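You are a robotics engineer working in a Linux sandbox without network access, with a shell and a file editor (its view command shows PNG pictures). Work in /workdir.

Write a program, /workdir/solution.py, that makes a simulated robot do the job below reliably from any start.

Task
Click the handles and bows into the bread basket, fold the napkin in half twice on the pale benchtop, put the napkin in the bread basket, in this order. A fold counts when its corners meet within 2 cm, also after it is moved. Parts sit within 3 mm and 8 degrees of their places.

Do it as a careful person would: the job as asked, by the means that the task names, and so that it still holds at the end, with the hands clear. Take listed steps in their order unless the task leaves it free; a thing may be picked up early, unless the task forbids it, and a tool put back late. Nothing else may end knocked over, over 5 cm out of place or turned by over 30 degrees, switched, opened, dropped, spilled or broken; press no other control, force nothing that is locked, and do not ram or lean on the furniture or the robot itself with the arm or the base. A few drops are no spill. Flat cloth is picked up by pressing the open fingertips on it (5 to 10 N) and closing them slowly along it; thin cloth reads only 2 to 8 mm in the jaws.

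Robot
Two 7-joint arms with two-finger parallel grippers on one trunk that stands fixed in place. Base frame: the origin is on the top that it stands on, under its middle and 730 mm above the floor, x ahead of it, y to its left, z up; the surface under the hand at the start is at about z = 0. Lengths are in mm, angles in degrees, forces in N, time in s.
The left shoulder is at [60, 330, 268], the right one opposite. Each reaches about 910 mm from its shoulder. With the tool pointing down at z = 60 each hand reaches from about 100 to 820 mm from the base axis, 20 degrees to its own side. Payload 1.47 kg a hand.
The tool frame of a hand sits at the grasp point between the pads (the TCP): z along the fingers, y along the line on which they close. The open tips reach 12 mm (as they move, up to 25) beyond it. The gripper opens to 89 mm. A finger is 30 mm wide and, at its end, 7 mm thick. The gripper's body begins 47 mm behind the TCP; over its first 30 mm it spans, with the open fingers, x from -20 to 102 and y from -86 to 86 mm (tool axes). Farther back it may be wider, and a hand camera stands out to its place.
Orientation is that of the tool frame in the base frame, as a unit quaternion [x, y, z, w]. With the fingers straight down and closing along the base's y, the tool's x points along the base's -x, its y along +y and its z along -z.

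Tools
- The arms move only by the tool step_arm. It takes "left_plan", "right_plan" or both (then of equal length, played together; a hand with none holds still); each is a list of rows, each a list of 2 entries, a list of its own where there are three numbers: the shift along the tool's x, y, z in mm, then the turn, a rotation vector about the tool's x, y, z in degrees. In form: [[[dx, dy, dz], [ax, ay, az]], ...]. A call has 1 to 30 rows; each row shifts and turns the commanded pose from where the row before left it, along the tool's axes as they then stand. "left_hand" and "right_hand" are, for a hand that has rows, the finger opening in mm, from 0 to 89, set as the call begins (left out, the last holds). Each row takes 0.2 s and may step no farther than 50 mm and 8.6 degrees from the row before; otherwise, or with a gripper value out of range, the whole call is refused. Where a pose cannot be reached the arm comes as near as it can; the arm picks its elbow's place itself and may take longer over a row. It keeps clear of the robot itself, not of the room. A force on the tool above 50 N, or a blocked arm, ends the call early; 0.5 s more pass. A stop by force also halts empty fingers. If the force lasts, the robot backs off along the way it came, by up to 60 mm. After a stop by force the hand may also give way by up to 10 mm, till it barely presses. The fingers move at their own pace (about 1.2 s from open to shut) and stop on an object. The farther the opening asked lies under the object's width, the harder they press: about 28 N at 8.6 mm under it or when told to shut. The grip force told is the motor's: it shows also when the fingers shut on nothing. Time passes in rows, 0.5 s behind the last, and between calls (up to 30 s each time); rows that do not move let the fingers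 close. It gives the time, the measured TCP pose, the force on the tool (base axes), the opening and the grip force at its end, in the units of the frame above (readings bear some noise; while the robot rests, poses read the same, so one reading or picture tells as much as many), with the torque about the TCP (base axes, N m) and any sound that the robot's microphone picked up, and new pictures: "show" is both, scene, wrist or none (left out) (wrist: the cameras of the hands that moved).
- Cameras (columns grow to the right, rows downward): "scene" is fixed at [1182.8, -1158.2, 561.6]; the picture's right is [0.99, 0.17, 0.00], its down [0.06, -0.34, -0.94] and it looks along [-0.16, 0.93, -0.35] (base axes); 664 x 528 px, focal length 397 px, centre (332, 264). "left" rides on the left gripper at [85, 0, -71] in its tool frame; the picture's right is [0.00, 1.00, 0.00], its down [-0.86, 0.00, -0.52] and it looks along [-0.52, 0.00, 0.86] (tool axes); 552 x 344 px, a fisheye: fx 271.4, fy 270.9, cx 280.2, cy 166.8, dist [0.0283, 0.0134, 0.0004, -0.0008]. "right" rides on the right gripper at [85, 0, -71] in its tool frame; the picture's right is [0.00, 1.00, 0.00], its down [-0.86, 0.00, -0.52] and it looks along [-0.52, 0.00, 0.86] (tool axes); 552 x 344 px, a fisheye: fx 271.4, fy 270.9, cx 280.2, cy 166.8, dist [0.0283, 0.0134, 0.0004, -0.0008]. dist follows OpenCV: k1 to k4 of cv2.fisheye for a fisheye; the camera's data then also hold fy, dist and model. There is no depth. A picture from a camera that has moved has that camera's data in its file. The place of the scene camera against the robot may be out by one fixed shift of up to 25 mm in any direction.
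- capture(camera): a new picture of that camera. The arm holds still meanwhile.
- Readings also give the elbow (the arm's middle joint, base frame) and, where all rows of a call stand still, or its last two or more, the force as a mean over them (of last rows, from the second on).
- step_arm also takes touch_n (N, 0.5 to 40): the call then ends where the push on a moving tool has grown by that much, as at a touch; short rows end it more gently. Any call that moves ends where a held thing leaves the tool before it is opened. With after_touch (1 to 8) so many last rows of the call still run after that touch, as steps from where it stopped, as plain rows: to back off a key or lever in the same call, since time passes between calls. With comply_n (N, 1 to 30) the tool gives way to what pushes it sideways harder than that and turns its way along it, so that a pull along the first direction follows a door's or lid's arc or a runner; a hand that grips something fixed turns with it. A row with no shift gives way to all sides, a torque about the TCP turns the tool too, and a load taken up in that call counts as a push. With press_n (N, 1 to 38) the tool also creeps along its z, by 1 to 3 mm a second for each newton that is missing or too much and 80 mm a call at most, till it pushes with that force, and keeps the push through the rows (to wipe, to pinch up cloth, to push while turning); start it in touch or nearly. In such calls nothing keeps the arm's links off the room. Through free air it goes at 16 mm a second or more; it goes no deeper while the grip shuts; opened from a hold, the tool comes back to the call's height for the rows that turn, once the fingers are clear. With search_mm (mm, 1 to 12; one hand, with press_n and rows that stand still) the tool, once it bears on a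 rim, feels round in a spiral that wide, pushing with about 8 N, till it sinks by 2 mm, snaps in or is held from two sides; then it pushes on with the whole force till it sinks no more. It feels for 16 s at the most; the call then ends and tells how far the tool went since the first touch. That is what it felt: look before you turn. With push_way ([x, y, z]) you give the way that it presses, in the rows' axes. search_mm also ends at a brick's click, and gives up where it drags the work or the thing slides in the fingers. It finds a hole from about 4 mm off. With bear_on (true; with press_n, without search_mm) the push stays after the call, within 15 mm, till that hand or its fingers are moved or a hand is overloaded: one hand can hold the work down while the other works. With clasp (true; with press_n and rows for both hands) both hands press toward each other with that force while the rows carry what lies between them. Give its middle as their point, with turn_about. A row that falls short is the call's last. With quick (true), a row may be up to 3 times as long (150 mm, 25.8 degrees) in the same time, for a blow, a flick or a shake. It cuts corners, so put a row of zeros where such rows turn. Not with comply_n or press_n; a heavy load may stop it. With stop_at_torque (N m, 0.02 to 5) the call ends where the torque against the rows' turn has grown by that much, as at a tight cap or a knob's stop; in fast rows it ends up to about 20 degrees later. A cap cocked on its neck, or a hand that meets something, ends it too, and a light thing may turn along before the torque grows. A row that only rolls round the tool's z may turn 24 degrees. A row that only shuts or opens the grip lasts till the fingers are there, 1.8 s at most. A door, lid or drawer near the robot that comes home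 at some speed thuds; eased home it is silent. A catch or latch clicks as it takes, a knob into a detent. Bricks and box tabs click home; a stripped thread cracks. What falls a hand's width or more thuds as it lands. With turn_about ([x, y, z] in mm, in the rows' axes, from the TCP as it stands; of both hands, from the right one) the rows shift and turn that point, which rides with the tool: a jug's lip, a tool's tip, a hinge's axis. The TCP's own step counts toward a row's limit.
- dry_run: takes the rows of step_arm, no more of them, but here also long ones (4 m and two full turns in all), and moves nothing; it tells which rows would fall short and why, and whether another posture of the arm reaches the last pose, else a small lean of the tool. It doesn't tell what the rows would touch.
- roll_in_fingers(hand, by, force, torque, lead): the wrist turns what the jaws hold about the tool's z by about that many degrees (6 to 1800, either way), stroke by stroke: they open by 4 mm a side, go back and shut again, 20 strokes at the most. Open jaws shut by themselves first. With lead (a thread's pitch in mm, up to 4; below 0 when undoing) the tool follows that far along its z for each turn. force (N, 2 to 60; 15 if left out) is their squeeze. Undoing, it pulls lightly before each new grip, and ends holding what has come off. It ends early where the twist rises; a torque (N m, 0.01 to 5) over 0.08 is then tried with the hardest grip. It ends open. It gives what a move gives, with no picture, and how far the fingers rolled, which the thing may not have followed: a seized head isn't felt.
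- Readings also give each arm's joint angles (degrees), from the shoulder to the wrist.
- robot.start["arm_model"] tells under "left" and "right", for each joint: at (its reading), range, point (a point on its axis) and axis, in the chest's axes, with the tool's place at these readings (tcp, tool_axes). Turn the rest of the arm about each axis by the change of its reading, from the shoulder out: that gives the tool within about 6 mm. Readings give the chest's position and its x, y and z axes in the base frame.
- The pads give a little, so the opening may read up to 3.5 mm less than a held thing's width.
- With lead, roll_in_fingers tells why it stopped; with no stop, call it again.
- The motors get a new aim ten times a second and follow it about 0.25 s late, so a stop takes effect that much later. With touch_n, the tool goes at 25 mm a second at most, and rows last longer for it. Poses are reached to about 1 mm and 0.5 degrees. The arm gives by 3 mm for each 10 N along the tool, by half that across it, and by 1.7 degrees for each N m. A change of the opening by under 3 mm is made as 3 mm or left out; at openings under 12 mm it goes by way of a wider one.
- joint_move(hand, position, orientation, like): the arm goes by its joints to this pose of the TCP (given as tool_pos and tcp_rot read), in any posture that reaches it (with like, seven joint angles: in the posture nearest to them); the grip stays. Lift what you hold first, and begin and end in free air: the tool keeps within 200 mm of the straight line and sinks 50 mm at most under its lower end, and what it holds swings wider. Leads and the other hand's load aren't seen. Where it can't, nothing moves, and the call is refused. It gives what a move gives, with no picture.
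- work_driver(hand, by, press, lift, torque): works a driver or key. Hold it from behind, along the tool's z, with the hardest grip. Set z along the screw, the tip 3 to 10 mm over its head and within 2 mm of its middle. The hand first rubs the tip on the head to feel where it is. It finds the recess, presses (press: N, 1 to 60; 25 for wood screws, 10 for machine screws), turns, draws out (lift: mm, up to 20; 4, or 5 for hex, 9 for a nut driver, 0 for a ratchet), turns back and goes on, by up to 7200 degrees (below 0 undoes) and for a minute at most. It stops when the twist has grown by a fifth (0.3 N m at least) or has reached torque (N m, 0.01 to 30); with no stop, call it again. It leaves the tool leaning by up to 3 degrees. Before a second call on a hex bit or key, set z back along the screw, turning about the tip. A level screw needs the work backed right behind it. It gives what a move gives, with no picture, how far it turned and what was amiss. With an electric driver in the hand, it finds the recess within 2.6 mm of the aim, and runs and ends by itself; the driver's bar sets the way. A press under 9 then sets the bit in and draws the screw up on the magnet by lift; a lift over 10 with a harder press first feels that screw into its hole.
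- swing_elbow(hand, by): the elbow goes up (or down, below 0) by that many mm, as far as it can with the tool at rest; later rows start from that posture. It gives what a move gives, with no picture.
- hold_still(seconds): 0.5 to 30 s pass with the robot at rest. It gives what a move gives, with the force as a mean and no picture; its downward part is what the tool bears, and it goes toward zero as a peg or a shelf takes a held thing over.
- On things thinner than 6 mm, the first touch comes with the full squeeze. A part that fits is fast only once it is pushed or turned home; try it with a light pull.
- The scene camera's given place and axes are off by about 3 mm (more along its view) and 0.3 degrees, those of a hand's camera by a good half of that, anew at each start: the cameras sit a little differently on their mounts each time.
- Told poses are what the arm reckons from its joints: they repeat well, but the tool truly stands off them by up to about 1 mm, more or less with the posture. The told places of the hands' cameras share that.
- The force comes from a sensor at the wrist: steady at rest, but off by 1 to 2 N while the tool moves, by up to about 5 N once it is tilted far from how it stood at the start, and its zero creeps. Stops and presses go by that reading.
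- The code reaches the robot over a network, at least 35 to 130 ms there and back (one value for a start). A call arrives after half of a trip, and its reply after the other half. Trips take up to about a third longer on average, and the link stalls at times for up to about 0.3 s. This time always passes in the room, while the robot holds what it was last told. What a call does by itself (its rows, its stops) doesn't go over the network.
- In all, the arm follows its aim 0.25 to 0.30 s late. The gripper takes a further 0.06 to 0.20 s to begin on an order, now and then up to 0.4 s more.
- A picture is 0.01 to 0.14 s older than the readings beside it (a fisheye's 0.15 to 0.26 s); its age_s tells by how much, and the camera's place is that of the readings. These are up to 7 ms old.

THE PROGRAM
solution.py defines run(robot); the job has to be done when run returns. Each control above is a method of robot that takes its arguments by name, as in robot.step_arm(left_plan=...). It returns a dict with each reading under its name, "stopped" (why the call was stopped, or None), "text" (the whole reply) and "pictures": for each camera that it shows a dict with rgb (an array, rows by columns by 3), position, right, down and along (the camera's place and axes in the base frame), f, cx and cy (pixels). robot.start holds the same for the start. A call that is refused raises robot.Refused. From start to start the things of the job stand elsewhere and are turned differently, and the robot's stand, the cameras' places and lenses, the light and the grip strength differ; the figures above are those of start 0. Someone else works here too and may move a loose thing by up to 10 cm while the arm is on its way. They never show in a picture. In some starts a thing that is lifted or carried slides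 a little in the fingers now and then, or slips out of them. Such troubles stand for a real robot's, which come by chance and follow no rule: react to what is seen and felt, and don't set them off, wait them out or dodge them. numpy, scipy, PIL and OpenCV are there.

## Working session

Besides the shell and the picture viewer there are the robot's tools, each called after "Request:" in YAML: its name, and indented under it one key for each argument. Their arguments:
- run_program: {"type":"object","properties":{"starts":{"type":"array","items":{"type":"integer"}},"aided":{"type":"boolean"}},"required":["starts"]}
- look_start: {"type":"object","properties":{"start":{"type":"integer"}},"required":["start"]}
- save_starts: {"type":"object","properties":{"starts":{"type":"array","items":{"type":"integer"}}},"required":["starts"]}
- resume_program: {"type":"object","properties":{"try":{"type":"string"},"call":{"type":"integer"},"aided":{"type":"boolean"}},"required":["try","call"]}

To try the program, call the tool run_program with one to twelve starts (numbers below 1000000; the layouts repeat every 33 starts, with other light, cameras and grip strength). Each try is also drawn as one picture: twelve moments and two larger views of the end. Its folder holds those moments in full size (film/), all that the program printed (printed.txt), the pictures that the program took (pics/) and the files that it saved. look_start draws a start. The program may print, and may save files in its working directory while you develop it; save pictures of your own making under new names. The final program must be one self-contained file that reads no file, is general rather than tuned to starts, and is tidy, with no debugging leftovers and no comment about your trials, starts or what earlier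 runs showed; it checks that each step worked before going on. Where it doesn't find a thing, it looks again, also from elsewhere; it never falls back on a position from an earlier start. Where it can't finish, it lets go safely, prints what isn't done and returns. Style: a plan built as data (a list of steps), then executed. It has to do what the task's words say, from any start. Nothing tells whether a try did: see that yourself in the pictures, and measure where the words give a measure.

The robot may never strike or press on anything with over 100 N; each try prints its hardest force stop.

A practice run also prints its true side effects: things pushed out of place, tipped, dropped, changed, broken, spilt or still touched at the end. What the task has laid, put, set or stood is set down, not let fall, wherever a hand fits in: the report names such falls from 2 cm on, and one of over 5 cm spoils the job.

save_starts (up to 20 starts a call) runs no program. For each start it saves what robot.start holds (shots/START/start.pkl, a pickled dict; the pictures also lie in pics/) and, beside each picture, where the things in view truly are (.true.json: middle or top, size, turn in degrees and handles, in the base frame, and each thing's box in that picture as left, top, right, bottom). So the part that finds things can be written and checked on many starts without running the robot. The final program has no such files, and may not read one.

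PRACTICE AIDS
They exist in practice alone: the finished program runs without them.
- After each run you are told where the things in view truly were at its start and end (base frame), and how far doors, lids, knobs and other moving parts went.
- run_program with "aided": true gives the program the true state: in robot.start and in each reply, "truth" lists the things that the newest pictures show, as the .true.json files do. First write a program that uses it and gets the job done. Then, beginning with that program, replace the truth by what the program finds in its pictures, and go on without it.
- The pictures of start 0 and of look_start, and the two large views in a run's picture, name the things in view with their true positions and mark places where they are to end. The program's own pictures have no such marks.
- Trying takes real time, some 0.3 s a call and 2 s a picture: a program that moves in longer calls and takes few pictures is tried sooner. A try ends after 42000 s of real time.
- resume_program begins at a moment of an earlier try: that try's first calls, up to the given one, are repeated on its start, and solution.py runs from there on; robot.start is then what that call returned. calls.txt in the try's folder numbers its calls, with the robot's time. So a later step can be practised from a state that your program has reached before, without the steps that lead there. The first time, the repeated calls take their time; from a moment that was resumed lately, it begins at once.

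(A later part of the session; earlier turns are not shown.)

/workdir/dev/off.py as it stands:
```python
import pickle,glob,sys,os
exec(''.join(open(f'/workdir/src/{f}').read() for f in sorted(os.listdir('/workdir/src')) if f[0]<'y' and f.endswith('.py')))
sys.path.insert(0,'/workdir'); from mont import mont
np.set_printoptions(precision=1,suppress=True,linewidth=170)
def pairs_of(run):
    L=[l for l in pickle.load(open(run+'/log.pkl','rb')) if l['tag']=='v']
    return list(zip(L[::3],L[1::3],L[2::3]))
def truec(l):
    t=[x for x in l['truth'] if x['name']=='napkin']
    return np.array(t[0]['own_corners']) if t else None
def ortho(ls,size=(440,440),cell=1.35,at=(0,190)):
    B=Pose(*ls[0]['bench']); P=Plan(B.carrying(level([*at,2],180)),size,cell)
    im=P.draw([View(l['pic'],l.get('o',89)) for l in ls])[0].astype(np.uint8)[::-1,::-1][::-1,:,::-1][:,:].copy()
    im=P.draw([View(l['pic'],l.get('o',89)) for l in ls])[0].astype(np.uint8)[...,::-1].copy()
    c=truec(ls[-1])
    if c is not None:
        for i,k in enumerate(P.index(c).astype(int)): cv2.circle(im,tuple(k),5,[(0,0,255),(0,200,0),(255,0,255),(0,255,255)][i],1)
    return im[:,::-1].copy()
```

Request:
run_program:
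  starts: [116,118,121,128,151,119,131,113,101,152,136,162]
  aided: true

```text
start 116: the program ran to its end; ended at 546 s after 316 calls; force stops 0; side effects: none; picture: runs/129_start116/film.png
truly, at the start (base frame, mm): rope handle middle [399.0, -200.0, 44.0], turned 99.0 degrees; rope handle middle [392.0, -151.0, 44.0], turned 99.0 degrees; twine bow middle [305.0, 10.0, 19.0], turned 176.0 degrees; twine bow middle [409.0, -37.0, 25.0], turned 99.0 degrees; twine bow middle [418.0, 35.0, 19.0], turned 180.0 degrees; napkin middle [253.0, 190.0, 14.0], its own corners [[396.0, 155.0, 1.0], [322.0, 159.0, 1.0], [102.0, 259.0, 1.0], [259.0, 126.0, 1.0]], 31% lying open; pale benchtop top [120.0, 230.0, 0.0], turned 90.0 degrees; bread basket top [305.0, 540.0, 5.0], turned 90.0 degrees; handle board middle [382.0, -92.0, 11.0], turned 99.0 degrees; bread basket middle [305.0, 540.0, 23.0], turned 90.0 degrees
truly, at the end (base frame, mm): rope handle middle [399.0, -200.0, 44.0], turned 99.0 degrees; rope handle middle [392.0, -151.0, 44.0], turned 99.0 degrees; twine bow middle [417.0, 29.0, 16.0], turned 176.0 degrees; napkin middle [422.0, 227.0, 4.0], its own corners [[481.0, 315.0, 1.0], [498.0, 278.0, 1.0], [501.0, 306.0, 1.0], [498.0, 308.0, 1.0]], 27% lying open; pale benchtop top [120.0, 230.0, 0.0], turned 90.0 degrees; bread basket top [305.0, 540.0, 5.0], turned 90.0 degrees; handle board middle [382.0, -92.0, 11.0], turned 99.0 degrees; dyed twine ball middle [-105.0, 795.0, 31.0], turned -50.0 degrees

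start 118: the program ran to its end; ended at 541 s after 305 calls; force stops 0; side effects: bb cloth is still touched; picture: runs/129_start118/film.png
truly, at the start (base frame, mm): rope handle middle [322.0, -180.0, 44.0], turned 78.0 degrees; rope handle middle [333.0, -131.0, 44.0], turned 78.0 degrees; twine bow middle [301.0, 17.0, 14.0], turned -92.0 degrees; twine bow middle [361.0, -110.0, 19.0], turned 147.0 degrees; twine bow middle [421.0, -29.0, 16.0], turned 45.0 degrees; napkin middle [229.0, 179.0, 15.0], its own corners [[383.0, 175.0, 1.0], [291.0, 179.0, 1.0], [80.0, 221.0, 1.0], [237.0, 121.0, 1.0]], 27% lying open; pale benchtop top [120.0, 230.0, 0.0], turned 90.0 degrees; bread basket top [305.0, 540.0, 5.0], turned 90.0 degrees; handle board middle [345.0, -72.0, 11.0], turned 78.0 degrees; bread basket middle [305.0, 540.0, 23.0], turned 90.0 degrees
truly, at the end (base frame, mm): rope handle middle [322.0, -180.0, 44.0], turned 78.0 degrees; rope handle middle [333.0, -131.0, 44.0], turned 78.0 degrees; twine bow middle [301.0, 17.0, 14.0], turned -92.0 degrees; twine bow middle [361.0, -110.0, 19.0], turned 147.0 degrees; twine bow middle [421.0, -29.0, 16.0], turned 45.0 degrees; napkin middle [327.0, 222.0, 10.0], its own corners [[422.0, 320.0, 1.0], [325.0, 256.0, 1.0], [250.0, 133.0, 2.0], [409.0, 196.0, 2.0]], 35% lying open; pale benchtop top [120.0, 230.0, 0.0], turned 90.0 degrees; bread basket top [305.0, 540.0, 5.0], turned 90.0 degrees; handle board middle [345.0, -72.0, 11.0], turned 78.0 degrees; bread basket middle [305.0, 540.0, 23.0], turned 90.0 degrees

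start 121: the program ran to its end; ended at 386 s after 208 calls; force stops 0; side effects: none; picture: runs/129_start121/film.png
truly, at the start (base frame, mm): rope handle middle [398.0, -204.0, 44.0], turned 89.0 degrees; rope handle middle [399.0, -154.0, 44.0], turned 89.0 degrees; twine bow middle [347.0, -106.0, 19.0], turned 20.0 degrees; twine bow middle [323.0, -45.0, 9.0], turned 67.0 degrees; twine bow middle [470.0, 35.0, 11.0], turned 95.0 degrees; napkin middle [207.0, 179.0, 14.0], its own corners [[345.0, 140.0, 1.0], [268.0, 157.0, 1.0], [43.0, 229.0, 1.0], [200.0, 104.0, 1.0]], 27% lying open; pale benchtop top [120.0, 230.0, 0.0], turned 90.0 degrees; bread basket top [305.0, 540.0, 5.0], turned 90.0 degrees; handle board middle [401.0, -94.0, 11.0], turned 89.0 degrees; bread basket middle [305.0, 540.0, 23.0], turned 90.0 degrees
truly, at the end (base frame, mm): rope handle middle [398.0, -204.0, 44.0], turned 89.0 degrees; rope handle middle [399.0, -154.0, 44.0], turned 89.0 degrees; twine bow middle [347.0, -106.0, 19.0], turned 20.0 degrees; twine bow middle [323.0, -45.0, 9.0], turned 67.0 degrees; twine bow middle [470.0, 35.0, 11.0], turned 95.0 degrees; napkin middle [429.0, 232.0, 3.0], its own corners [[493.0, 318.0, 1.0], [492.0, 314.0, 2.0], [521.0, 293.0, 1.0], [502.0, 301.0, 3.0]], 27% lying open; pale benchtop top [120.0, 230.0, 0.0], turned 90.0 degrees; bread basket top [305.0, 540.0, 5.0], turned 90.0 degrees; handle board middle [401.0, -94.0, 11.0], turned 89.0 degrees

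start 128: the program ran to its end; ended at 541 s after 307 calls; force stops 0; side effects: bb cloth is still touched; picture: runs/129_start128/film.png
truly, at the start (base frame, mm): rope handle middle [388.0, -206.0, 44.0], turned 98.0 degrees; rope handle middle [382.0, -157.0, 44.0], turned 98.0 degrees; twine bow middle [312.0, 20.0, 19.0], turned 38.0 degrees; twine bow middle [440.0, -34.0, 11.0], turned -92.0 degrees; twine bow middle [376.0, 47.0, 14.0], turned -58.0 degrees; napkin middle [214.0, 181.0, 13.0], its own corners [[355.0, 143.0, 1.0], [286.0, 149.0, 1.0], [73.0, 243.0, 1.0], [213.0, 117.0, 1.0]], 27% lying open; pale benchtop top [120.0, 230.0, 0.0], turned 90.0 degrees; bread basket top [305.0, 540.0, 5.0], turned 90.0 degrees; handle board middle [374.0, -97.0, 11.0], turned 98.0 degrees; bread basket middle [305.0, 540.0, 23.0], turned 90.0 degrees
truly, at the end (base frame, mm): rope handle middle [388.0, -206.0, 44.0], turned 98.0 degrees; rope handle middle [382.0, -157.0, 44.0], turned 98.0 degrees; twine bow middle [312.0, 20.0, 19.0], turned 38.0 degrees; twine bow middle [440.0, -34.0, 11.0], turned -92.0 degrees; twine bow middle [375.0, 46.0, 15.0], turned -58.0 degrees; napkin middle [356.0, 233.0, 2.0], its own corners [[504.0, 387.0, 1.0], [486.0, 75.0, 5.0], [304.0, 79.0, 3.0], [291.0, 386.0, 3.0]], 79% lying open; pale benchtop top [120.0, 230.0, 0.0], turned 90.0 degrees; bread basket top [305.0, 540.0, 5.0], turned 90.0 degrees; bread basket middle [305.0, 540.0, 23.0], turned 90.0 degrees; handle board middle [374.0, -97.0, 11.0], turned 98.0 degrees

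start 151: the program ran to its end; ended at 600 s after 361 calls; force stops 0; side effects: none; picture: runs/129_start151/film.png
truly, at the start (base frame, mm): rope handle middle [322.0, -180.0, 44.0], turned 78.0 degrees; rope handle middle [333.0, -131.0, 44.0], turned 78.0 degrees; twine bow middle [301.0, 17.0, 14.0], turned -92.0 degrees; twine bow middle [361.0, -110.0, 19.0], turned 147.0 degrees; twine bow middle [421.0, -29.0, 16.0], turned 45.0 degrees; napkin middle [229.0, 179.0, 15.0], its own corners [[383.0, 175.0, 1.0], [291.0, 179.0, 1.0], [80.0, 221.0, 1.0], [237.0, 121.0, 1.0]], 27% lying open; pale benchtop top [120.0, 230.0, 0.0], turned 90.0 degrees; bread basket top [305.0, 540.0, 5.0], turned 90.0 degrees; handle board middle [345.0, -72.0, 11.0], turned 78.0 degrees; bread basket middle [305.0, 540.0, 23.0], turned 90.0 degrees
truly, at the end (base frame, mm): rope handle middle [322.0, -180.0, 44.0], turned 78.0 degrees; rope handle middle [333.0, -131.0, 44.0], turned 78.0 degrees; twine bow middle [301.0, 17.0, 14.0], turned -92.0 degrees; twine bow middle [361.0, -110.0, 19.0], turned 147.0 degrees; twine bow middle [421.0, -29.0, 16.0], turned 45.0 degrees; napkin middle [421.0, 229.0, 2.0], its own corners [[510.0, 372.0, 1.0], [509.0, 376.0, 4.0], [489.0, 66.0, 1.0], [465.0, 61.0, 1.0]], 50% lying open; pale benchtop top [120.0, 230.0, 0.0], turned 90.0 degrees; bread basket top [305.0, 540.0, 5.0], turned 90.0 degrees; handle board middle [345.0, -72.0, 11.0], turned 78.0 degrees; bread basket middle [305.0, 540.0, 23.0], turned 90.0 degrees

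start 119: the program ran to its end; ended at 498 s after 293 calls; force stops 0; side effects: none; picture: runs/129_start119/film.png
truly, at the start (base frame, mm): rope handle middle [370.0, -499.0, 44.0], turned 86.0 degrees; rope handle middle [374.0, -449.0, 44.0], turned 86.0 degrees; twine bow middle [415.0, -258.0, 16.0], turned -160.0 degrees; twine bow middle [417.0, -341.0, 25.0], turned 86.0 degrees; twine bow middle [346.0, -246.0, 10.0], turned -64.0 degrees; napkin middle [241.0, -78.0, 14.0], its own corners [[370.0, -173.0, 1.0], [303.0, -131.0, 1.0], [110.0, 34.0, 1.0], [184.0, -138.0, 1.0]], 29% lying open; pale benchtop top [120.0, -70.0, 0.0], turned 90.0 degrees; bread basket top [305.0, 240.0, 5.0], turned 90.0 degrees; handle board middle [378.0, -389.0, 11.0], turned 86.0 degrees; bread basket middle [305.0, 240.0, 23.0], turned 90.0 degrees
truly, at the end (base frame, mm): rope handle middle [370.0, -499.0, 44.0], turned 86.0 degrees; rope handle middle [374.0, -449.0, 44.0], turned 86.0 degrees; twine bow middle [415.0, -258.0, 16.0], turned -160.0 degrees; twine bow middle [417.0, -341.0, 25.0], turned 86.0 degrees; twine bow middle [345.0, -246.0, 10.0], turned -61.0 degrees; napkin middle [280.0, 227.0, 12.0], its own corners [[348.0, 296.0, 7.0], [344.0, 296.0, 9.0], [349.0, 299.0, 6.0], [334.0, 288.0, 6.0]], 19% lying open; pale benchtop top [120.0, -70.0, 0.0], turned 90.0 degrees; bread basket top [305.0, 240.0, 5.0], turned 90.0 degrees; bread basket middle [305.0, 240.0, 23.0], turned 90.0 degrees

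start 131: the program ran to its end; ended at 540 s after 341 calls; force stops 1, the hardest at 50 N; side effects: none; picture: runs/129_start131/film.png
truly, at the start (base frame, mm): rope handle middle [381.0, -488.0, 44.0], turned 89.0 degrees; rope handle middle [381.0, -438.0, 44.0], turned 89.0 degrees; twine bow middle [311.0, -315.0, 11.0], turned 90.0 degrees; twine bow middle [416.0, -409.0, 19.0], turned 165.0 degrees; twine bow middle [416.0, -243.0, 17.0], turned -113.0 degrees; napkin middle [227.0, -102.0, 14.0], its own corners [[347.0, -187.0, 1.0], [278.0, -160.0, 1.0], [104.0, 8.0, 1.0], [201.0, -141.0, 8.0]], 26% lying open; pale benchtop top [120.0, -70.0, 0.0], turned 90.0 degrees; bread basket top [305.0, 240.0, 5.0], turned 90.0 degrees; handle board middle [382.0, -378.0, 11.0], turned 89.0 degrees
truly, at the end (base frame, mm): rope handle middle [381.0, -489.0, 44.0], turned 89.0 degrees; rope handle middle [381.0, -439.0, 44.0], turned 89.0 degrees; twine bow middle [311.0, -315.0, 11.0], turned 90.0 degrees; twine bow middle [415.0, -410.0, 19.0], turned 165.0 degrees; twine bow middle [379.0, -223.0, 14.0], turned -160.0 degrees; napkin middle [349.0, -71.0, 2.0], its own corners [[500.0, 81.0, 1.0], [487.0, -229.0, 1.0], [282.0, -226.0, 2.0], [291.0, 82.0, 4.0]], 83% lying open; pale benchtop top [120.0, -70.0, 0.0], turned 90.0 degrees; bread basket top [305.0, 240.0, 5.0], turned 90.0 degrees; bread basket middle [305.0, 240.0, 23.0], turned 90.0 degrees; handle board middle [382.0, -379.0, 11.0], turned 89.0 degrees

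start 113: the program ran to its end; ended at 527 s after 284 calls; force stops 0; side effects: none; picture: runs/129_start113/film.png
truly, at the start (base frame, mm): rope handle middle [344.0, -665.0, 44.0], turned 103.0 degrees; rope handle middle [333.0, -616.0, 44.0], turned 103.0 degrees; twine bow middle [238.0, -565.0, 14.0], turned -91.0 degrees; twine bow middle [249.0, -427.0, 10.0], turned -38.0 degrees; twine bow middle [326.0, -432.0, 19.0], turned 169.0 degrees; napkin middle [72.0, -180.0, 13.0], its own corners [[213.0, -233.0, 9.0], [148.0, -230.0, 1.0], [-28.0, -67.0, 1.0], [51.0, -247.0, 1.0]], 30% lying open; pale benchtop top [70.0, -220.0, 0.0], turned 90.0 degrees; bread basket top [255.0, 90.0, 5.0], turned 90.0 degrees; lantern foot middle [-215.0, -665.0, 83.0], turned 90.0 degrees; bread basket middle [255.0, 90.0, 23.0], turned 90.0 degrees; handle board middle [319.0, -558.0, 11.0], turned 103.0 degrees; dyed twine ball middle [-275.0, -785.0, 34.0], turned -50.0 degrees; wound flower pot middle [-215.0, -515.0, 38.0], turned 90.0 degrees
truly, at the end (base frame, mm): rope handle middle [344.0, -665.0, 44.0], turned 103.0 degrees; rope handle middle [333.0, -616.0, 44.0], turned 103.0 degrees; twine bow middle [238.0, -565.0, 14.0], turned -91.0 degrees; twine bow middle [249.0, -427.0, 10.0], turned -38.0 degrees; twine bow middle [326.0, -432.0, 19.0], turned 169.0 degrees; napkin middle [247.0, 83.0, 8.0], its own corners [[328.0, 151.0, 6.0], [320.0, 153.0, 6.0], [321.0, 161.0, 7.0], [322.0, 155.0, 7.0]], 25% lying open; pale benchtop top [70.0, -220.0, 0.0], turned 90.0 degrees; bread basket top [255.0, 90.0, 5.0], turned 90.0 degrees; bread basket middle [255.0, 90.0, 23.0], turned 90.0 degrees

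start 101: the program ran to its end; ended at 541 s after 326 calls; force stops 0; side effects: bb cloth is still touched; picture: runs/129_start101/film.png
truly, at the start (base frame, mm): rope handle middle [731.0, -372.0, 44.0], turned 126.0 degrees; rope handle middle [702.0, -332.0, 44.0], turned 126.0 degrees; twine bow middle [543.0, -222.0, 19.0], turned 71.0 degrees; twine bow middle [665.0, -223.0, 25.0], turned 126.0 degrees; twine bow middle [607.0, -159.0, 11.0], turned -169.0 degrees; napkin middle [341.0, -246.0, 12.0], its own corners [[486.0, -210.0, 1.0], [416.0, -236.0, 1.0], [180.0, -270.0, 1.0], [381.0, -323.0, 1.0]], 30% lying open; pale benchtop top [276.0, -247.0, 0.0], turned 135.0 degrees; bread basket top [187.0, 103.0, 5.0], turned 135.0 degrees; wound flower pot middle [283.0, -657.0, 38.0], turned 135.0 degrees; handle board middle [666.0, -284.0, 11.0], turned 126.0 degrees; bread basket middle [187.0, 103.0, 23.0], turned 135.0 degrees; lantern foot middle [389.0, -764.0, 83.0], turned 135.0 degrees
truly, at the end (base frame, mm): rope handle middle [731.0, -372.0, 44.0], turned 126.0 degrees; rope handle middle [702.0, -332.0, 44.0], turned 126.0 degrees; twine bow middle [543.0, -222.0, 19.0], turned 71.0 degrees; twine bow middle [665.0, -223.0, 25.0], turned 126.0 degrees; twine bow middle [607.0, -160.0, 11.0], turned -167.0 degrees; napkin middle [373.0, -179.0, 10.0], its own corners [[503.0, -165.0, 2.0], [283.0, -67.0, 10.0], [408.0, -86.0, 2.0], [469.0, -266.0, 17.0]], 34% lying open; pale benchtop top [276.0, -247.0, 0.0], turned 135.0 degrees; bread basket top [187.0, 103.0, 5.0], turned 135.0 degrees; bread basket middle [187.0, 103.0, 23.0], turned 135.0 degrees; handle board middle [666.0, -284.0, 11.0], turned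 126.0 degrees; wound flower pot middle [283.0, -657.0, 38.0], turned 135.0 degrees

start 152: the program ran to its end; ended at 540 s after 310 calls; force stops 1, the hardest at 101 N; side effects: bb cloth is still touched; picture: runs/129_start152/film.png
truly, at the start (base frame, mm): rope handle middle [370.0, -499.0, 44.0], turned 86.0 degrees; rope handle middle [374.0, -449.0, 44.0], turned 86.0 degrees; twine bow middle [415.0, -258.0, 16.0], turned -160.0 degrees; twine bow middle [417.0, -341.0, 25.0], turned 86.0 degrees; twine bow middle [346.0, -246.0, 10.0], turned -64.0 degrees; napkin middle [241.0, -78.0, 14.0], its own corners [[370.0, -173.0, 1.0], [303.0, -131.0, 1.0], [110.0, 34.0, 1.0], [184.0, -138.0, 1.0]], 29% lying open; pale benchtop top [120.0, -70.0, 0.0], turned 90.0 degrees; bread basket top [305.0, 240.0, 5.0], turned 90.0 degrees; handle board middle [378.0, -389.0, 11.0], turned 86.0 degrees; bread basket middle [305.0, 240.0, 23.0], turned 90.0 degrees
truly, at the end (base frame, mm): rope handle middle [370.0, -499.0, 44.0], turned 86.0 degrees; rope handle middle [374.0, -449.0, 44.0], turned 86.0 degrees; twine bow middle [362.0, -239.0, 11.0], turned -159.0 degrees; twine bow middle [417.0, -341.0, 25.0], turned 86.0 degrees; twine bow middle [333.0, -247.0, 11.0], turned -44.0 degrees; napkin middle [346.0, -85.0, 7.0], its own corners [[248.0, 30.0, 5.0], [255.0, -154.0, 39.0], [428.0, 5.0, 1.0], [509.0, 19.0, 0.0]], 53% lying open; pale benchtop top [120.0, -70.0, 0.0], turned 90.0 degrees; bread basket top [305.0, 240.0, 5.0], turned 90.0 degrees; handle board middle [378.0, -389.0, 11.0], turned 86.0 degrees; bread basket middle [305.0, 240.0, 23.0], turned 90.0 degrees; band board middle [155.0, -380.0, -181.0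], turned 90.0 degrees

start 136: the program ran to its end; ended at 540 s after 318 calls; force stops 0; side effects: bb cloth is still touched; picture: runs/129_start136/film.png
truly, at the start (base frame, mm): rope handle middle [410.0, -567.0, 44.0], turned 91.0 degrees; rope handle middle [409.0, -517.0, 44.0], turned 91.0 degrees; twine bow middle [339.0, -362.0, 17.0], turned -45.0 degrees; twine bow middle [473.0, -417.0, 19.0], turned -103.0 degrees; twine bow middle [445.0, -322.0, 19.0], turned -47.0 degrees; napkin middle [241.0, -151.0, 15.0], its own corners [[370.0, -219.0, 1.0], [311.0, -204.0, 1.0], [131.0, -47.0, 1.0], [212.0, -187.0, 7.0]], 24% lying open; pale benchtop top [170.0, -120.0, 0.0], turned 90.0 degrees; bread basket top [355.0, 190.0, 5.0], turned 90.0 degrees; handle board middle [408.0, -457.0, 11.0], turned 91.0 degrees; bread basket middle [355.0, 190.0, 23.0], turned 90.0 degrees
truly, at the end (base frame, mm): rope handle middle [410.0, -567.0, 44.0], turned 91.0 degrees; rope handle middle [409.0, -517.0, 44.0], turned 91.0 degrees; twine bow middle [339.0, -362.0, 17.0], turned -45.0 degrees; twine bow middle [473.0, -417.0, 19.0], turned -103.0 degrees; twine bow middle [445.0, -322.0, 19.0], turned -47.0 degrees; napkin middle [336.0, -168.0, 11.0], its own corners [[298.0, -215.0, 41.0], [474.0, -167.0, 23.0], [297.0, -5.0, 18.0], [364.0, -170.0, 1.0]], 32% lying open; pale benchtop top [170.0, -120.0, 0.0], turned 90.0 degrees; bread basket middle [355.0, 190.0, 23.0], turned 90.0 degrees; handle board middle [408.0, -457.0, 11.0], turned 91.0 degrees; stave board middle [205.0, 190.0, -174.0], turned 90.0 degrees

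start 162: the program ran to its end; ended at 541 s after 306 calls; force stops 0; side effects: none; picture: runs/129_start162/film.png
truly, at the start (base frame, mm): rope handle middle [318.0, -665.0, 44.0], turned 88.0 degrees; rope handle middle [319.0, -615.0, 44.0], turned 88.0 degrees; twine bow middle [256.0, -505.0, 19.0], turned 71.0 degrees; twine bow middle [415.0, -560.0, 14.0], turned 88.0 degrees; twine bow middle [363.0, -435.0, 19.0], turned -168.0 degrees; napkin middle [89.0, -167.0, 14.0], its own corners [[225.0, -218.0, 1.0], [154.0, -207.0, 1.0], [-45.0, -77.0, 1.0], [87.0, -229.0, 1.0]], 26% lying open; pale benchtop top [70.0, -220.0, 0.0], turned 90.0 degrees; bread basket top [255.0, 90.0, 5.0], turned 90.0 degrees; bread basket middle [255.0, 90.0, 23.0], turned 90.0 degrees; lantern foot middle [-215.0, -665.0, 83.0], turned 90.0 degrees; handle board middle [321.0, -555.0, 11.0], turned 88.0 degrees; dyed twine ball middle [-275.0, -785.0, 34.0], turned -50.0 degrees; wound flower pot middle [-215.0, -515.0, 38.0], turned 90.0 degrees
truly, at the end (base frame, mm): rope handle middle [318.0, -665.0, 44.0], turned 88.0 degrees; rope handle middle [319.0, -615.0, 44.0], turned 88.0 degrees; twine bow middle [256.0, -505.0, 19.0], turned 71.0 degrees; twine bow middle [415.0, -560.0, 14.0], turned 88.0 degrees; twine bow middle [363.0, -435.0, 19.0], turned -168.0 degrees; napkin middle [285.0, -199.0, 2.0], its own corners [[425.0, -159.0, 1.0], [166.0, -138.0, 7.0], [180.0, -346.0, 10.0], [444.0, -336.0, 1.0]], 74% lying open; pale benchtop top [70.0, -220.0, 0.0], turned 90.0 degrees; bread basket top [255.0, 90.0, 5.0], turned 90.0 degrees; handle board middle [321.0, -555.0, 11.0], turned 88.0 degrees
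```

```bash
cd /workdir && for s in 116 118 121 128 151 119 131 113 101 152 136 162; do echo == $s; grep -hE "^(FOLD2|STATE|T |setback|done: [sf][po])" runs/129_start$s/log.txt | cut -c1-260; done
```

```text
== 116
done: spread the napkin
done: fold the napkin in half
FOLD2 41
setback (fold it in half again): again
== 118
== 121
done: spread the napkin
done: fold the napkin in half
FOLD2 38
setback (fold it in half again): again
== 128
done: spread the napkin
== 151
done: spread the napkin
done: fold the napkin in half
setback (fold it in half again): the two hands do not get at the strip
done: spread the napkin
done: fold the napkin in half
== 119
done: spread the napkin
done: fold the napkin in half
FOLD2 15
done: fold it in half again
STATE {'bench': (521.64, -74.43, 90.06), 'basket': (315.04, 216.2, 0.07), 'nose': (1.65, 181.0, -0.0), 'order': [1, 0, 3, 2], 'arm': 1, 'hem': 1} call 277 refused 0 t 468.7
T before [[74,26,11],[75,24,10],[68,34,1],[81,27,2]] {'inset': 40, 'push': 20}
T pinched [[73,52,11],[74,49,10],[69,58,1],[82,51,2]] 15 5.3
T hang [[371,42,101],[370,44,95],[363,54,103],[368,53,88]] 17 5.3
T landed [[371,177,9],[371,174,7],[363,187,6],[374,172,6]] 19 5.3
T free [[371,177,9],[371,173,7],[363,187,6],[374,172,6]] 19 34.1
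== 131
setback (spread the napkin): the fingers did not get hold of the napkin
== 113
done: spread the napkin
done: fold the napkin in half
FOLD2 9
done: fold it in half again
STATE {'bench': (472.49, -228.17, 89.75), 'basket': (320.33, 218.52, 0.23), 'nose': (6.21, 174.13, 4.0), 'order': [3, 2, 1, 0], 'arm': 1, 'hem': 1} call 268 refused 0 t 499.3
T before [[93,21,3],[98,20,2],[90,24,1],[95,25,1]] {'inset': 15}
T pinched [[91,45,3],[96,44,2],[88,47,1],[93,48,1]] 9 5.9
T hang [[380,47,73],[386,49,69],[371,57,68],[359,63,57]] 33 5.9
T landed [[383,152,8],[389,153,7],[380,154,6],[379,146,6]] 12 5.9
T free [[383,152,7],[389,153,7],[381,154,6],[379,146,6]] 12 33.9
== 101
== 152
done: spread the napkin
setback (fold the napkin in half): the napkin could not be carried: stopped in row 16 (right hand): the force on the tool passed its limit at 101 N (the readings are from after the stop); the commanded pose is now the measured one
== 136
== 162
```

```bash
cd /workdir && cat sq.sh; ./sq.sh 129 152 | cut -c1-260 | tail -22; tail -25 runs/129_start152/calls.txt | cut -c1-200
```

```text
#!/bin/bash
# compact napkin log: sq.sh RUN START [from t] [to t]
sed -n '/^NAPKIN/,$p' runs/$1_start$2/log.txt | grep -E "NAP|==|seen|setback|done|taut|FOLD|BASKET|VAR|!!" | sed 's/ n[0-9]* / /; s/ d\[[^]]*\]//; s/rect.*//; s/np.float64//g; s/area //; s/seen //; s/None//; s/setback ([^)]*)/ SB/; s/the napkin//g; s/hang_//; s/== //; s/0\.\([0-9]\)/.\1/g; s/True/T/g; s/False/F/g; s/; the commanded.*//; s/step_arm//' | tr -d "'[]()" | awk '/NAP/{printf "\n"}{printf " %s",$0}' | sed 's/  */ /g; s/, /,/g; s/^ NAP t//' | awk -v a=${3:-0} -v b=${4:-99999} '$1+0>=a && $1+0<=b' | cut -c1-260

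 NAPKIN 77.4
87 -97,153,1,-56,220,1,109,414,1,-63,339,1 .30 c3:1,.94,c0:3,.93 taut 181>254 2.8,2.0 by_pair
155 -135,297,20,-130,19,1,179,12,1,149,320,1 .91 put_down
178 -134,305,1,-130,19,1,179,12,1,149,320,1 .95 c2:2,.98,c1:3,.97,c3:3,.95,c0:11,.93 312,T,T taut 278>290 2.0,2.0 by_hem
248 -153,34,1,-139,233,2,166,235,3,147,25,3 .87 c2:49,.98,c3:2,.98,c0:3,.96,c1:48,.9 302,F,T taut 283>297 2.4,2.0 by_hem
323 -153,238,2,-154,29,1,159,18,1,152,227,4 .88 c2:2,.99,c1:2,.97,c3:50,.96,c0:46,.94 315,T,T done: spread taut 265>278 2.0,2.4 !! 372.2 stopped in row 16 right hand: the force on the tool passed its limit at 101 N the readings are from after the stop SB: coul
395 -142,16,1,-136,13,2,174,27,1,166,25,1 .53 c2:153,.99,c2:3,.98,c0:5,.95 322,F,F taut 288>303 2.8,2.0 by_hem
459 -35,59,1,-141,230,1,170,226,2,156,224,4 .50 c0:2,.97 taut 165>165 2.4,2.0 by_pair
526 105,276,5,-79,269,39,81,96,1,95,16,1 .54 c3:4,.98,c3:149,.94 
286 496.6 s step_arm
287 497.7 s step_arm
288 501.9 s step_arm
289 503.1 s step_arm
290 509.8 s step_arm
291 511.4 s step_arm
292 513.3 s step_arm
293 514.3 s step_arm
294 516.0 s step_arm
295 517.5 s step_arm
296 521.8 s joint_move
297 523.4 s step_arm
298 523.5 s capture
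299 524.9 s step_arm
300 525.0 s capture
301 526.5 s step_arm
302 526.6 s capture
303 532.6 s joint_move
304 532.7 s dry_run
305 534.2 s step_arm
306 534.3 s dry_run
307 535.5 s step_arm
308 536.4 s step_arm
309 538.8 s step_arm
310 540.3 s step_arm
```

```bash
cd /workdir && cat /tmp/calls.py; cat dev/nlog.py; cat dev/dbg.py
```

```text
exec(open('/workdir/dev/off.py').read())
run,s,t0,t1=sys.argv[1],sys.argv[2],float(sys.argv[3]),float(sys.argv[4])
st,C=pickle.load(open(f'/workdir/runs/{run}_start{s}/calls.pkl','rb')); B=Pose(*[l for l in pickle.load(open(f'/workdir/runs/{run}_start{s}/log.pkl','rb')) if l['bench']][3]['bench'])
t=0
for i,(n,a,r) in enumerate(C):
    if isinstance(r,dict) and 't' in r: t=r['t']
    if t0<=t<=t1 and n not in('capture','dry_run'):
        if isinstance(r,str): print(i,n,'REFUSED',r[:100]); continue
        hs=[h for h in('left','right') if h+'_plan' in a or a.get('hand')==h]
        o=f'{i} {t:.1f} {n} '+str({k:v for k,v in a.items() if k in('touch_n','press_n','left_hand','right_hand')})
        for h in hs:
            R=Rotation.from_quat(r[h+'_tcp_rot']).as_matrix()
            o+=f" {h[0]}{B.to_own(r[h+'_tool_pos']).round(1).tolist()} lean{tilt(-R[:,2]):.0f} yaw{wrap(heading(R[:,1])-heading(B.R[:,0])):.1f} F{np.round(r[h+'_ft_force']).astype(int).tolist()} o{r[h+'_opening']}"
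            if len(sys.argv)>5: o+=f" q{np.round(r[h+'_joint angles']).astype(int).tolist()}"
        print(o.replace(', ',',').replace("'",''),(r['stopped'] or '')[:70])
def gaps(c):
    d=norm(c[:,None]-c); return d[np.triu_indices(4,1)].round().astype(int).tolist()
def wrapm(obj,name,after=None,before=None):
    f=getattr(obj,name)
    def g(*a,**k):
        if before: before(*a,**k)
        r=f(*a,**k)
        if after: after(r,*a,**k)
        return r
    setattr(obj,name,g)
def ints(x): return str(np.round(x).astype(int).tolist()).replace(' ','')
def napkin_log(N):
    rig=N.rig; G=globals()
    def tru():
        try: c=tc(rig); return f"t{rig.reply['t']:.0f} n{len(LOG)} "+ints(rig.bench.to_own(c))+' d'+ints(gaps(c))
        except IndexError: return 'not in truth'
    wrapm(N,'look',lambda r,*a: print('  NAP',tru(),'area %.2f'%(N.cloth.area/NAPKIN**2),'rect',ints(N.cloth.rectangle(N.scene.yaw)[1])))
    ag=G['agreeing']
    def lag(*a):
        cs=ag(*a); print('   seen',[(which(rig,c.p),round(float(c.score),2)) for c in cs],(h:=front_hem(N.cloth,cs,N.scene.yaw)) and (round(apart(h[0].p,h[1].p)),bool(is_neat(h)),bool(flat_behind(N.cloth,h)))); return cs
    G['agreeing']=lag
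    wrapm(N,'gather',lambda r,g,w,push=7: print('   pinch',w,[(a.name[0],which(rig,p.p),ints(rig.bench.to_own(p.p)[:2]),a.opening) for a,p in g.items()]))
    wrapm(N,'take_pair',lambda h,*k,**kw: print('   pair span %.0f'%h.span,list(h.facings.values()),[a.opening for a in rig.arms]))
    wrapm(N,'hang',lambda *k: print('   hung span %.0f'%apart(N.left.pose.p,N.right.pose.p),[a.opening for a in rig.arms],'t%.0f'%rig.reply['t']))
    for nm in('draw_out','draw_aside','dangle','hang_by_hem','hang_by_pair','hang_on','put_down','peel','hang_by_side','smooth'): wrapm(N,nm,lambda *k,nm=nm: print('   ==',nm))
    wrapm(N,'draw_taut',lambda h,h0,*k,**kw: print('   taut %.0f>%.0f'%(h0.span,h.span),[a.opening for a in rig.arms]))
    wrapm(N,'let_go',None,lambda arms,*k,**kw: print('   let go',[(a.name[0],a.opening,round(tilt(-a.pose.R[:,2]))) for a in arms]))
    def snap(tag,arm):
        rig.see(arm); print('   '+tag,tru())
    def lay(paths,pause):
        N.carry({arm: path[:pause] for arm, path in paths.items()}, stride=15)
        rig.play({arm: [STILL] * 3 for arm in paths}); snap('hanging',list(paths)[0])
        N.carry({arm: path[pause:] for arm, path in paths.items()}, stride=15); snap('landed',list(paths)[0])
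        N.let_go(list(paths))
    N.lay=lay
class TimeUp(Exception): pass
def limit(rig,t):
    call=rig.call
    def c(control,**a):
        if rig.reply['t']>t: raise TimeUp()
        return call(control,**a)
    rig.call=c
def lead(N):
    def both(grips):
        rig=N.rig; A,B=sorted(grips,key=lambda a:rig.bench.to_own(grips[a].p)[1])
        N.gather(grips,40,to=14)
        rig.play({B:[STILL]*4},press_n=7); rig.wait(B,1,opening=0,press_n=7); rig.glide(B,grips[B].lifted_to(44),stride=8)
        N.gather({A:grips[A]},44); print('   lead',B.opening)
    N.pinch_both_layers=both
def lenient(step):
    def check():
        try: step.check()
        except Setback as e:
            print('  check:',e)
            if 'measures' in str(e) and step.goal.endswith('half') and max(N_.cloth.rectangle(N_.scene.yaw)[1]-[340,195])>0: raise
    return step._replace(check=check)
# ---- dev helpers
import pickle, time
np.set_printoptions(precision=1,suppress=True,linewidth=170)
def extra(l):
    return [x[:200] for x in l['text'].split('\n') if not x.startswith(('left_','right_','t:','chest')) and 'joints allow' not in x and 'stops so far' not in x]
def say(arm,tag=''):
    l=arm.rig.reply
    print(tag,arm.name[0],'t',l['t'],'p',arm.pose.p,'F',arm.force,'o',arm.opening,'g',arm.read('gripper_force'),extra(l) or '')
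def true_bench(truth):
    t=[t for t in truth if t['name']=='pale benchtop'][0]
    f=level(t['top'],t['yaw']); return level(f.to_base([0,-400,0]),t['yaw'])
def find(truth,name): return [t for t in truth if t['name']==name]
def true_basket(truth):
    t=[t for t in truth if t['name']=='bread basket' and 'centre' in t][0]
    return level(at_height(t['centre'],0),t['yaw'])
def nap(rig,cam='scene',tag='',quiet=False):
    for c in [cam,'scene','right','left']:
        T=rig.robot.capture(camera=c)['truth']; t=find(T,'napkin')
        if t: break
    t=t[0]; c=np.array(t['own_corners'])
    if not quiet: print('  NAP',tag,rig.bench.to_own(c).round().astype(int).tolist(),'open',t['lies_open'],'top',t['top_z'],'sides',norm(c-np.roll(c,-1,0)).round().astype(int).tolist())
    return c
def lookdown(rig,target,h=430,arms=None,alone=True):
    best=None
    for arm in arms or rig.arms:
        for y in range(0,360,30):
            R=pointing(y,-31); c=np.array([target[0],target[1],h])+way(y)*h*0.25
            P=Pose(c-R@[85,0,-71],R); s=arm.strain(P)
            if best is None or s<best[0]: best=(s,arm,P)
    rig.travel(best[1],best[2],alone=alone); return best[1]
MODEL={'left': {'at': [27.25, 6.54, 11.41, 88.71, -1.3, 84.89, -141.3], 'range': [[-175.0, 175.0], [-116.0, 118.0], [-175.0, 175.0], [-3.0, 181.0], [-175.0, 175.0], [-95.0, 178.0], [-175.0, 175.0]], 'point': [[60.0, 330.0, 0.0], [60.0, 330.0, 0.0], [89.7, 314.7, 291.1], [130.4, 282.1, 285.3], [403.1, 65.8, 331.9], [403.1, 65.8, 331.9], [462.4, 18.3, 234.9]], 'axis': [[0.0, 0.0, -1.0], [0.4579, 0.889, 0.0], [-0.1012, 0.0521, -0.9935], [0.6235, 0.7815, -0.0225], [-0.7773, 0.6227, 0.0892], [0.6252, 0.7804, 0.0], [0.0001, -0.0001, 1.0]], 'slides': [False, False, False, False, False, False, False], 'tcp': [462.4, 18.3, 85.1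], 'tool_axes': [[-1.0, 0.0, 0.0001], [0.0, 1.0, 0.0001], [-0.0001, 0.0001, -1.0]]}, 'right': {'at': [-62.59, -25.86, 42.03, 118.72, 17.11, 81.45, 153.72], 'range': [[-175.0, 175.0], [-116.0, 118.0], [-175.0, 175.0], [-3.0, 181.0], [-175.0, 175.0], [-95.0, 178.0], [-175.0, 175.0]], 'point': [[60.0, -330.0, 0.0], [60.0, -330.0, 0.0], [1.2, -216.5, 263.7], [48.5, -231.5, 280.7], [372.5, -365.2, 303.2], [372.5, -365.2, 303.2], [440.7, -398.8, 206.2]], 'axis': [[0.0, 0.0, 1.0], [0.8878, 0.4603, 0.0], [-0.2008, 0.3873, 0.8998], [0.3821, 0.8767, -0.2921], [0.8876, -0.4362, -0.1482], [0.4409, 0.8975, -0.0011], [0.0, -0.0012, -1.0]], 'slides': [False, False, False, False, False, False, False], 'tcp': [440.7, -399.0, 56.4], 'tool_axes': [[-1.0, -0.0021, 0.0], [-0.0021, 1.0, -0.0012], [0.0, -0.0012, -1.0]]}}
def resumed(robot,bench=None):
    robot.start.setdefault('arm_model',MODEL)
    if 'left_tool_pos' not in robot.start:
        r=robot.hold_still(seconds=0.5); r.pop('pictures',None); robot.start.update(r)
    rig=Rig(robot)
    T=sum([robot.capture(camera=c)['truth'] for c in ('scene','left','right')],[]) if bench is None else None
    rig.bench=true_bench(T) if bench is None else level(level(bench[:2]+[0],bench[2]).to_base([0,-400,0]),bench[2])
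    return rig
LOG=[]
def hook(rig):
    cap=rig.robot.capture
    def see(arm):
        r=cap(camera=arm.name); rig.truth=r.get('truth'); rig.pic=r['pictures'][arm.name]; return View(rig.pic)
    rig.see=see
def keep(rig,tag,**kw):
    LOG.append(dict(tag=tag,pic=rig.pic,truth=rig.truth,t=rig.reply['t'],bench=tuple(rig.bench),**kw)); pickle.dump(LOG,open('log.pkl','wb'))
def tc(rig,tag=None):
    t=find(rig.truth,'napkin')[0]; c=np.array(t['own_corners'])
    if tag: print('  NAP',tag,rig.bench.to_own(c).round().astype(int).tolist(),t['lies_open'],'top',t['top_z'],'sides',norm(c-np.roll(c,-1,0)).round().astype(int).tolist())
    return c
_call=Rig.call; QUIET=False
def _loud(self,control,**a):
    r=_call(self,control,**a)
    if r['stopped'] and not (a.get('touch_n') and 'as was asked' in str(r['stopped'])) and 'it sank and bears' not in str(r['stopped']) and not (QUIET and 'left the tool' in r['stopped']): print('   !!',control,r['t'],r['stopped'][:150])
    return r
Rig.call=_loud
def guarded(fn):
    def run(robot):
        try: fn(robot)
        except Exception as e:
            import traceback; print('EXC',repr(e)[:200],[(f.name,f.lineno) for f in traceback.extract_tb(e.__traceback__)[1:]])
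    return run
def cs(rig,tag,cam='left'):
    for c in (cam,'scene'):
        r=rig.robot.capture(camera=c); t=find(r['truth'],'napkin')
        if t: break
    c=rig.bench.to_own(np.array(t[0]['own_corners']))
    print(f'  {tag:8s}',str(c.round().astype(int).tolist()).replace(' ',''),'tips',[str(rig.bench.to_own(a.pose.to_base([0,0,25])).round().astype(int).tolist()).replace(' ','')+f'o{a.opening}' for a in rig.arms if not a.parked])
    return c
```

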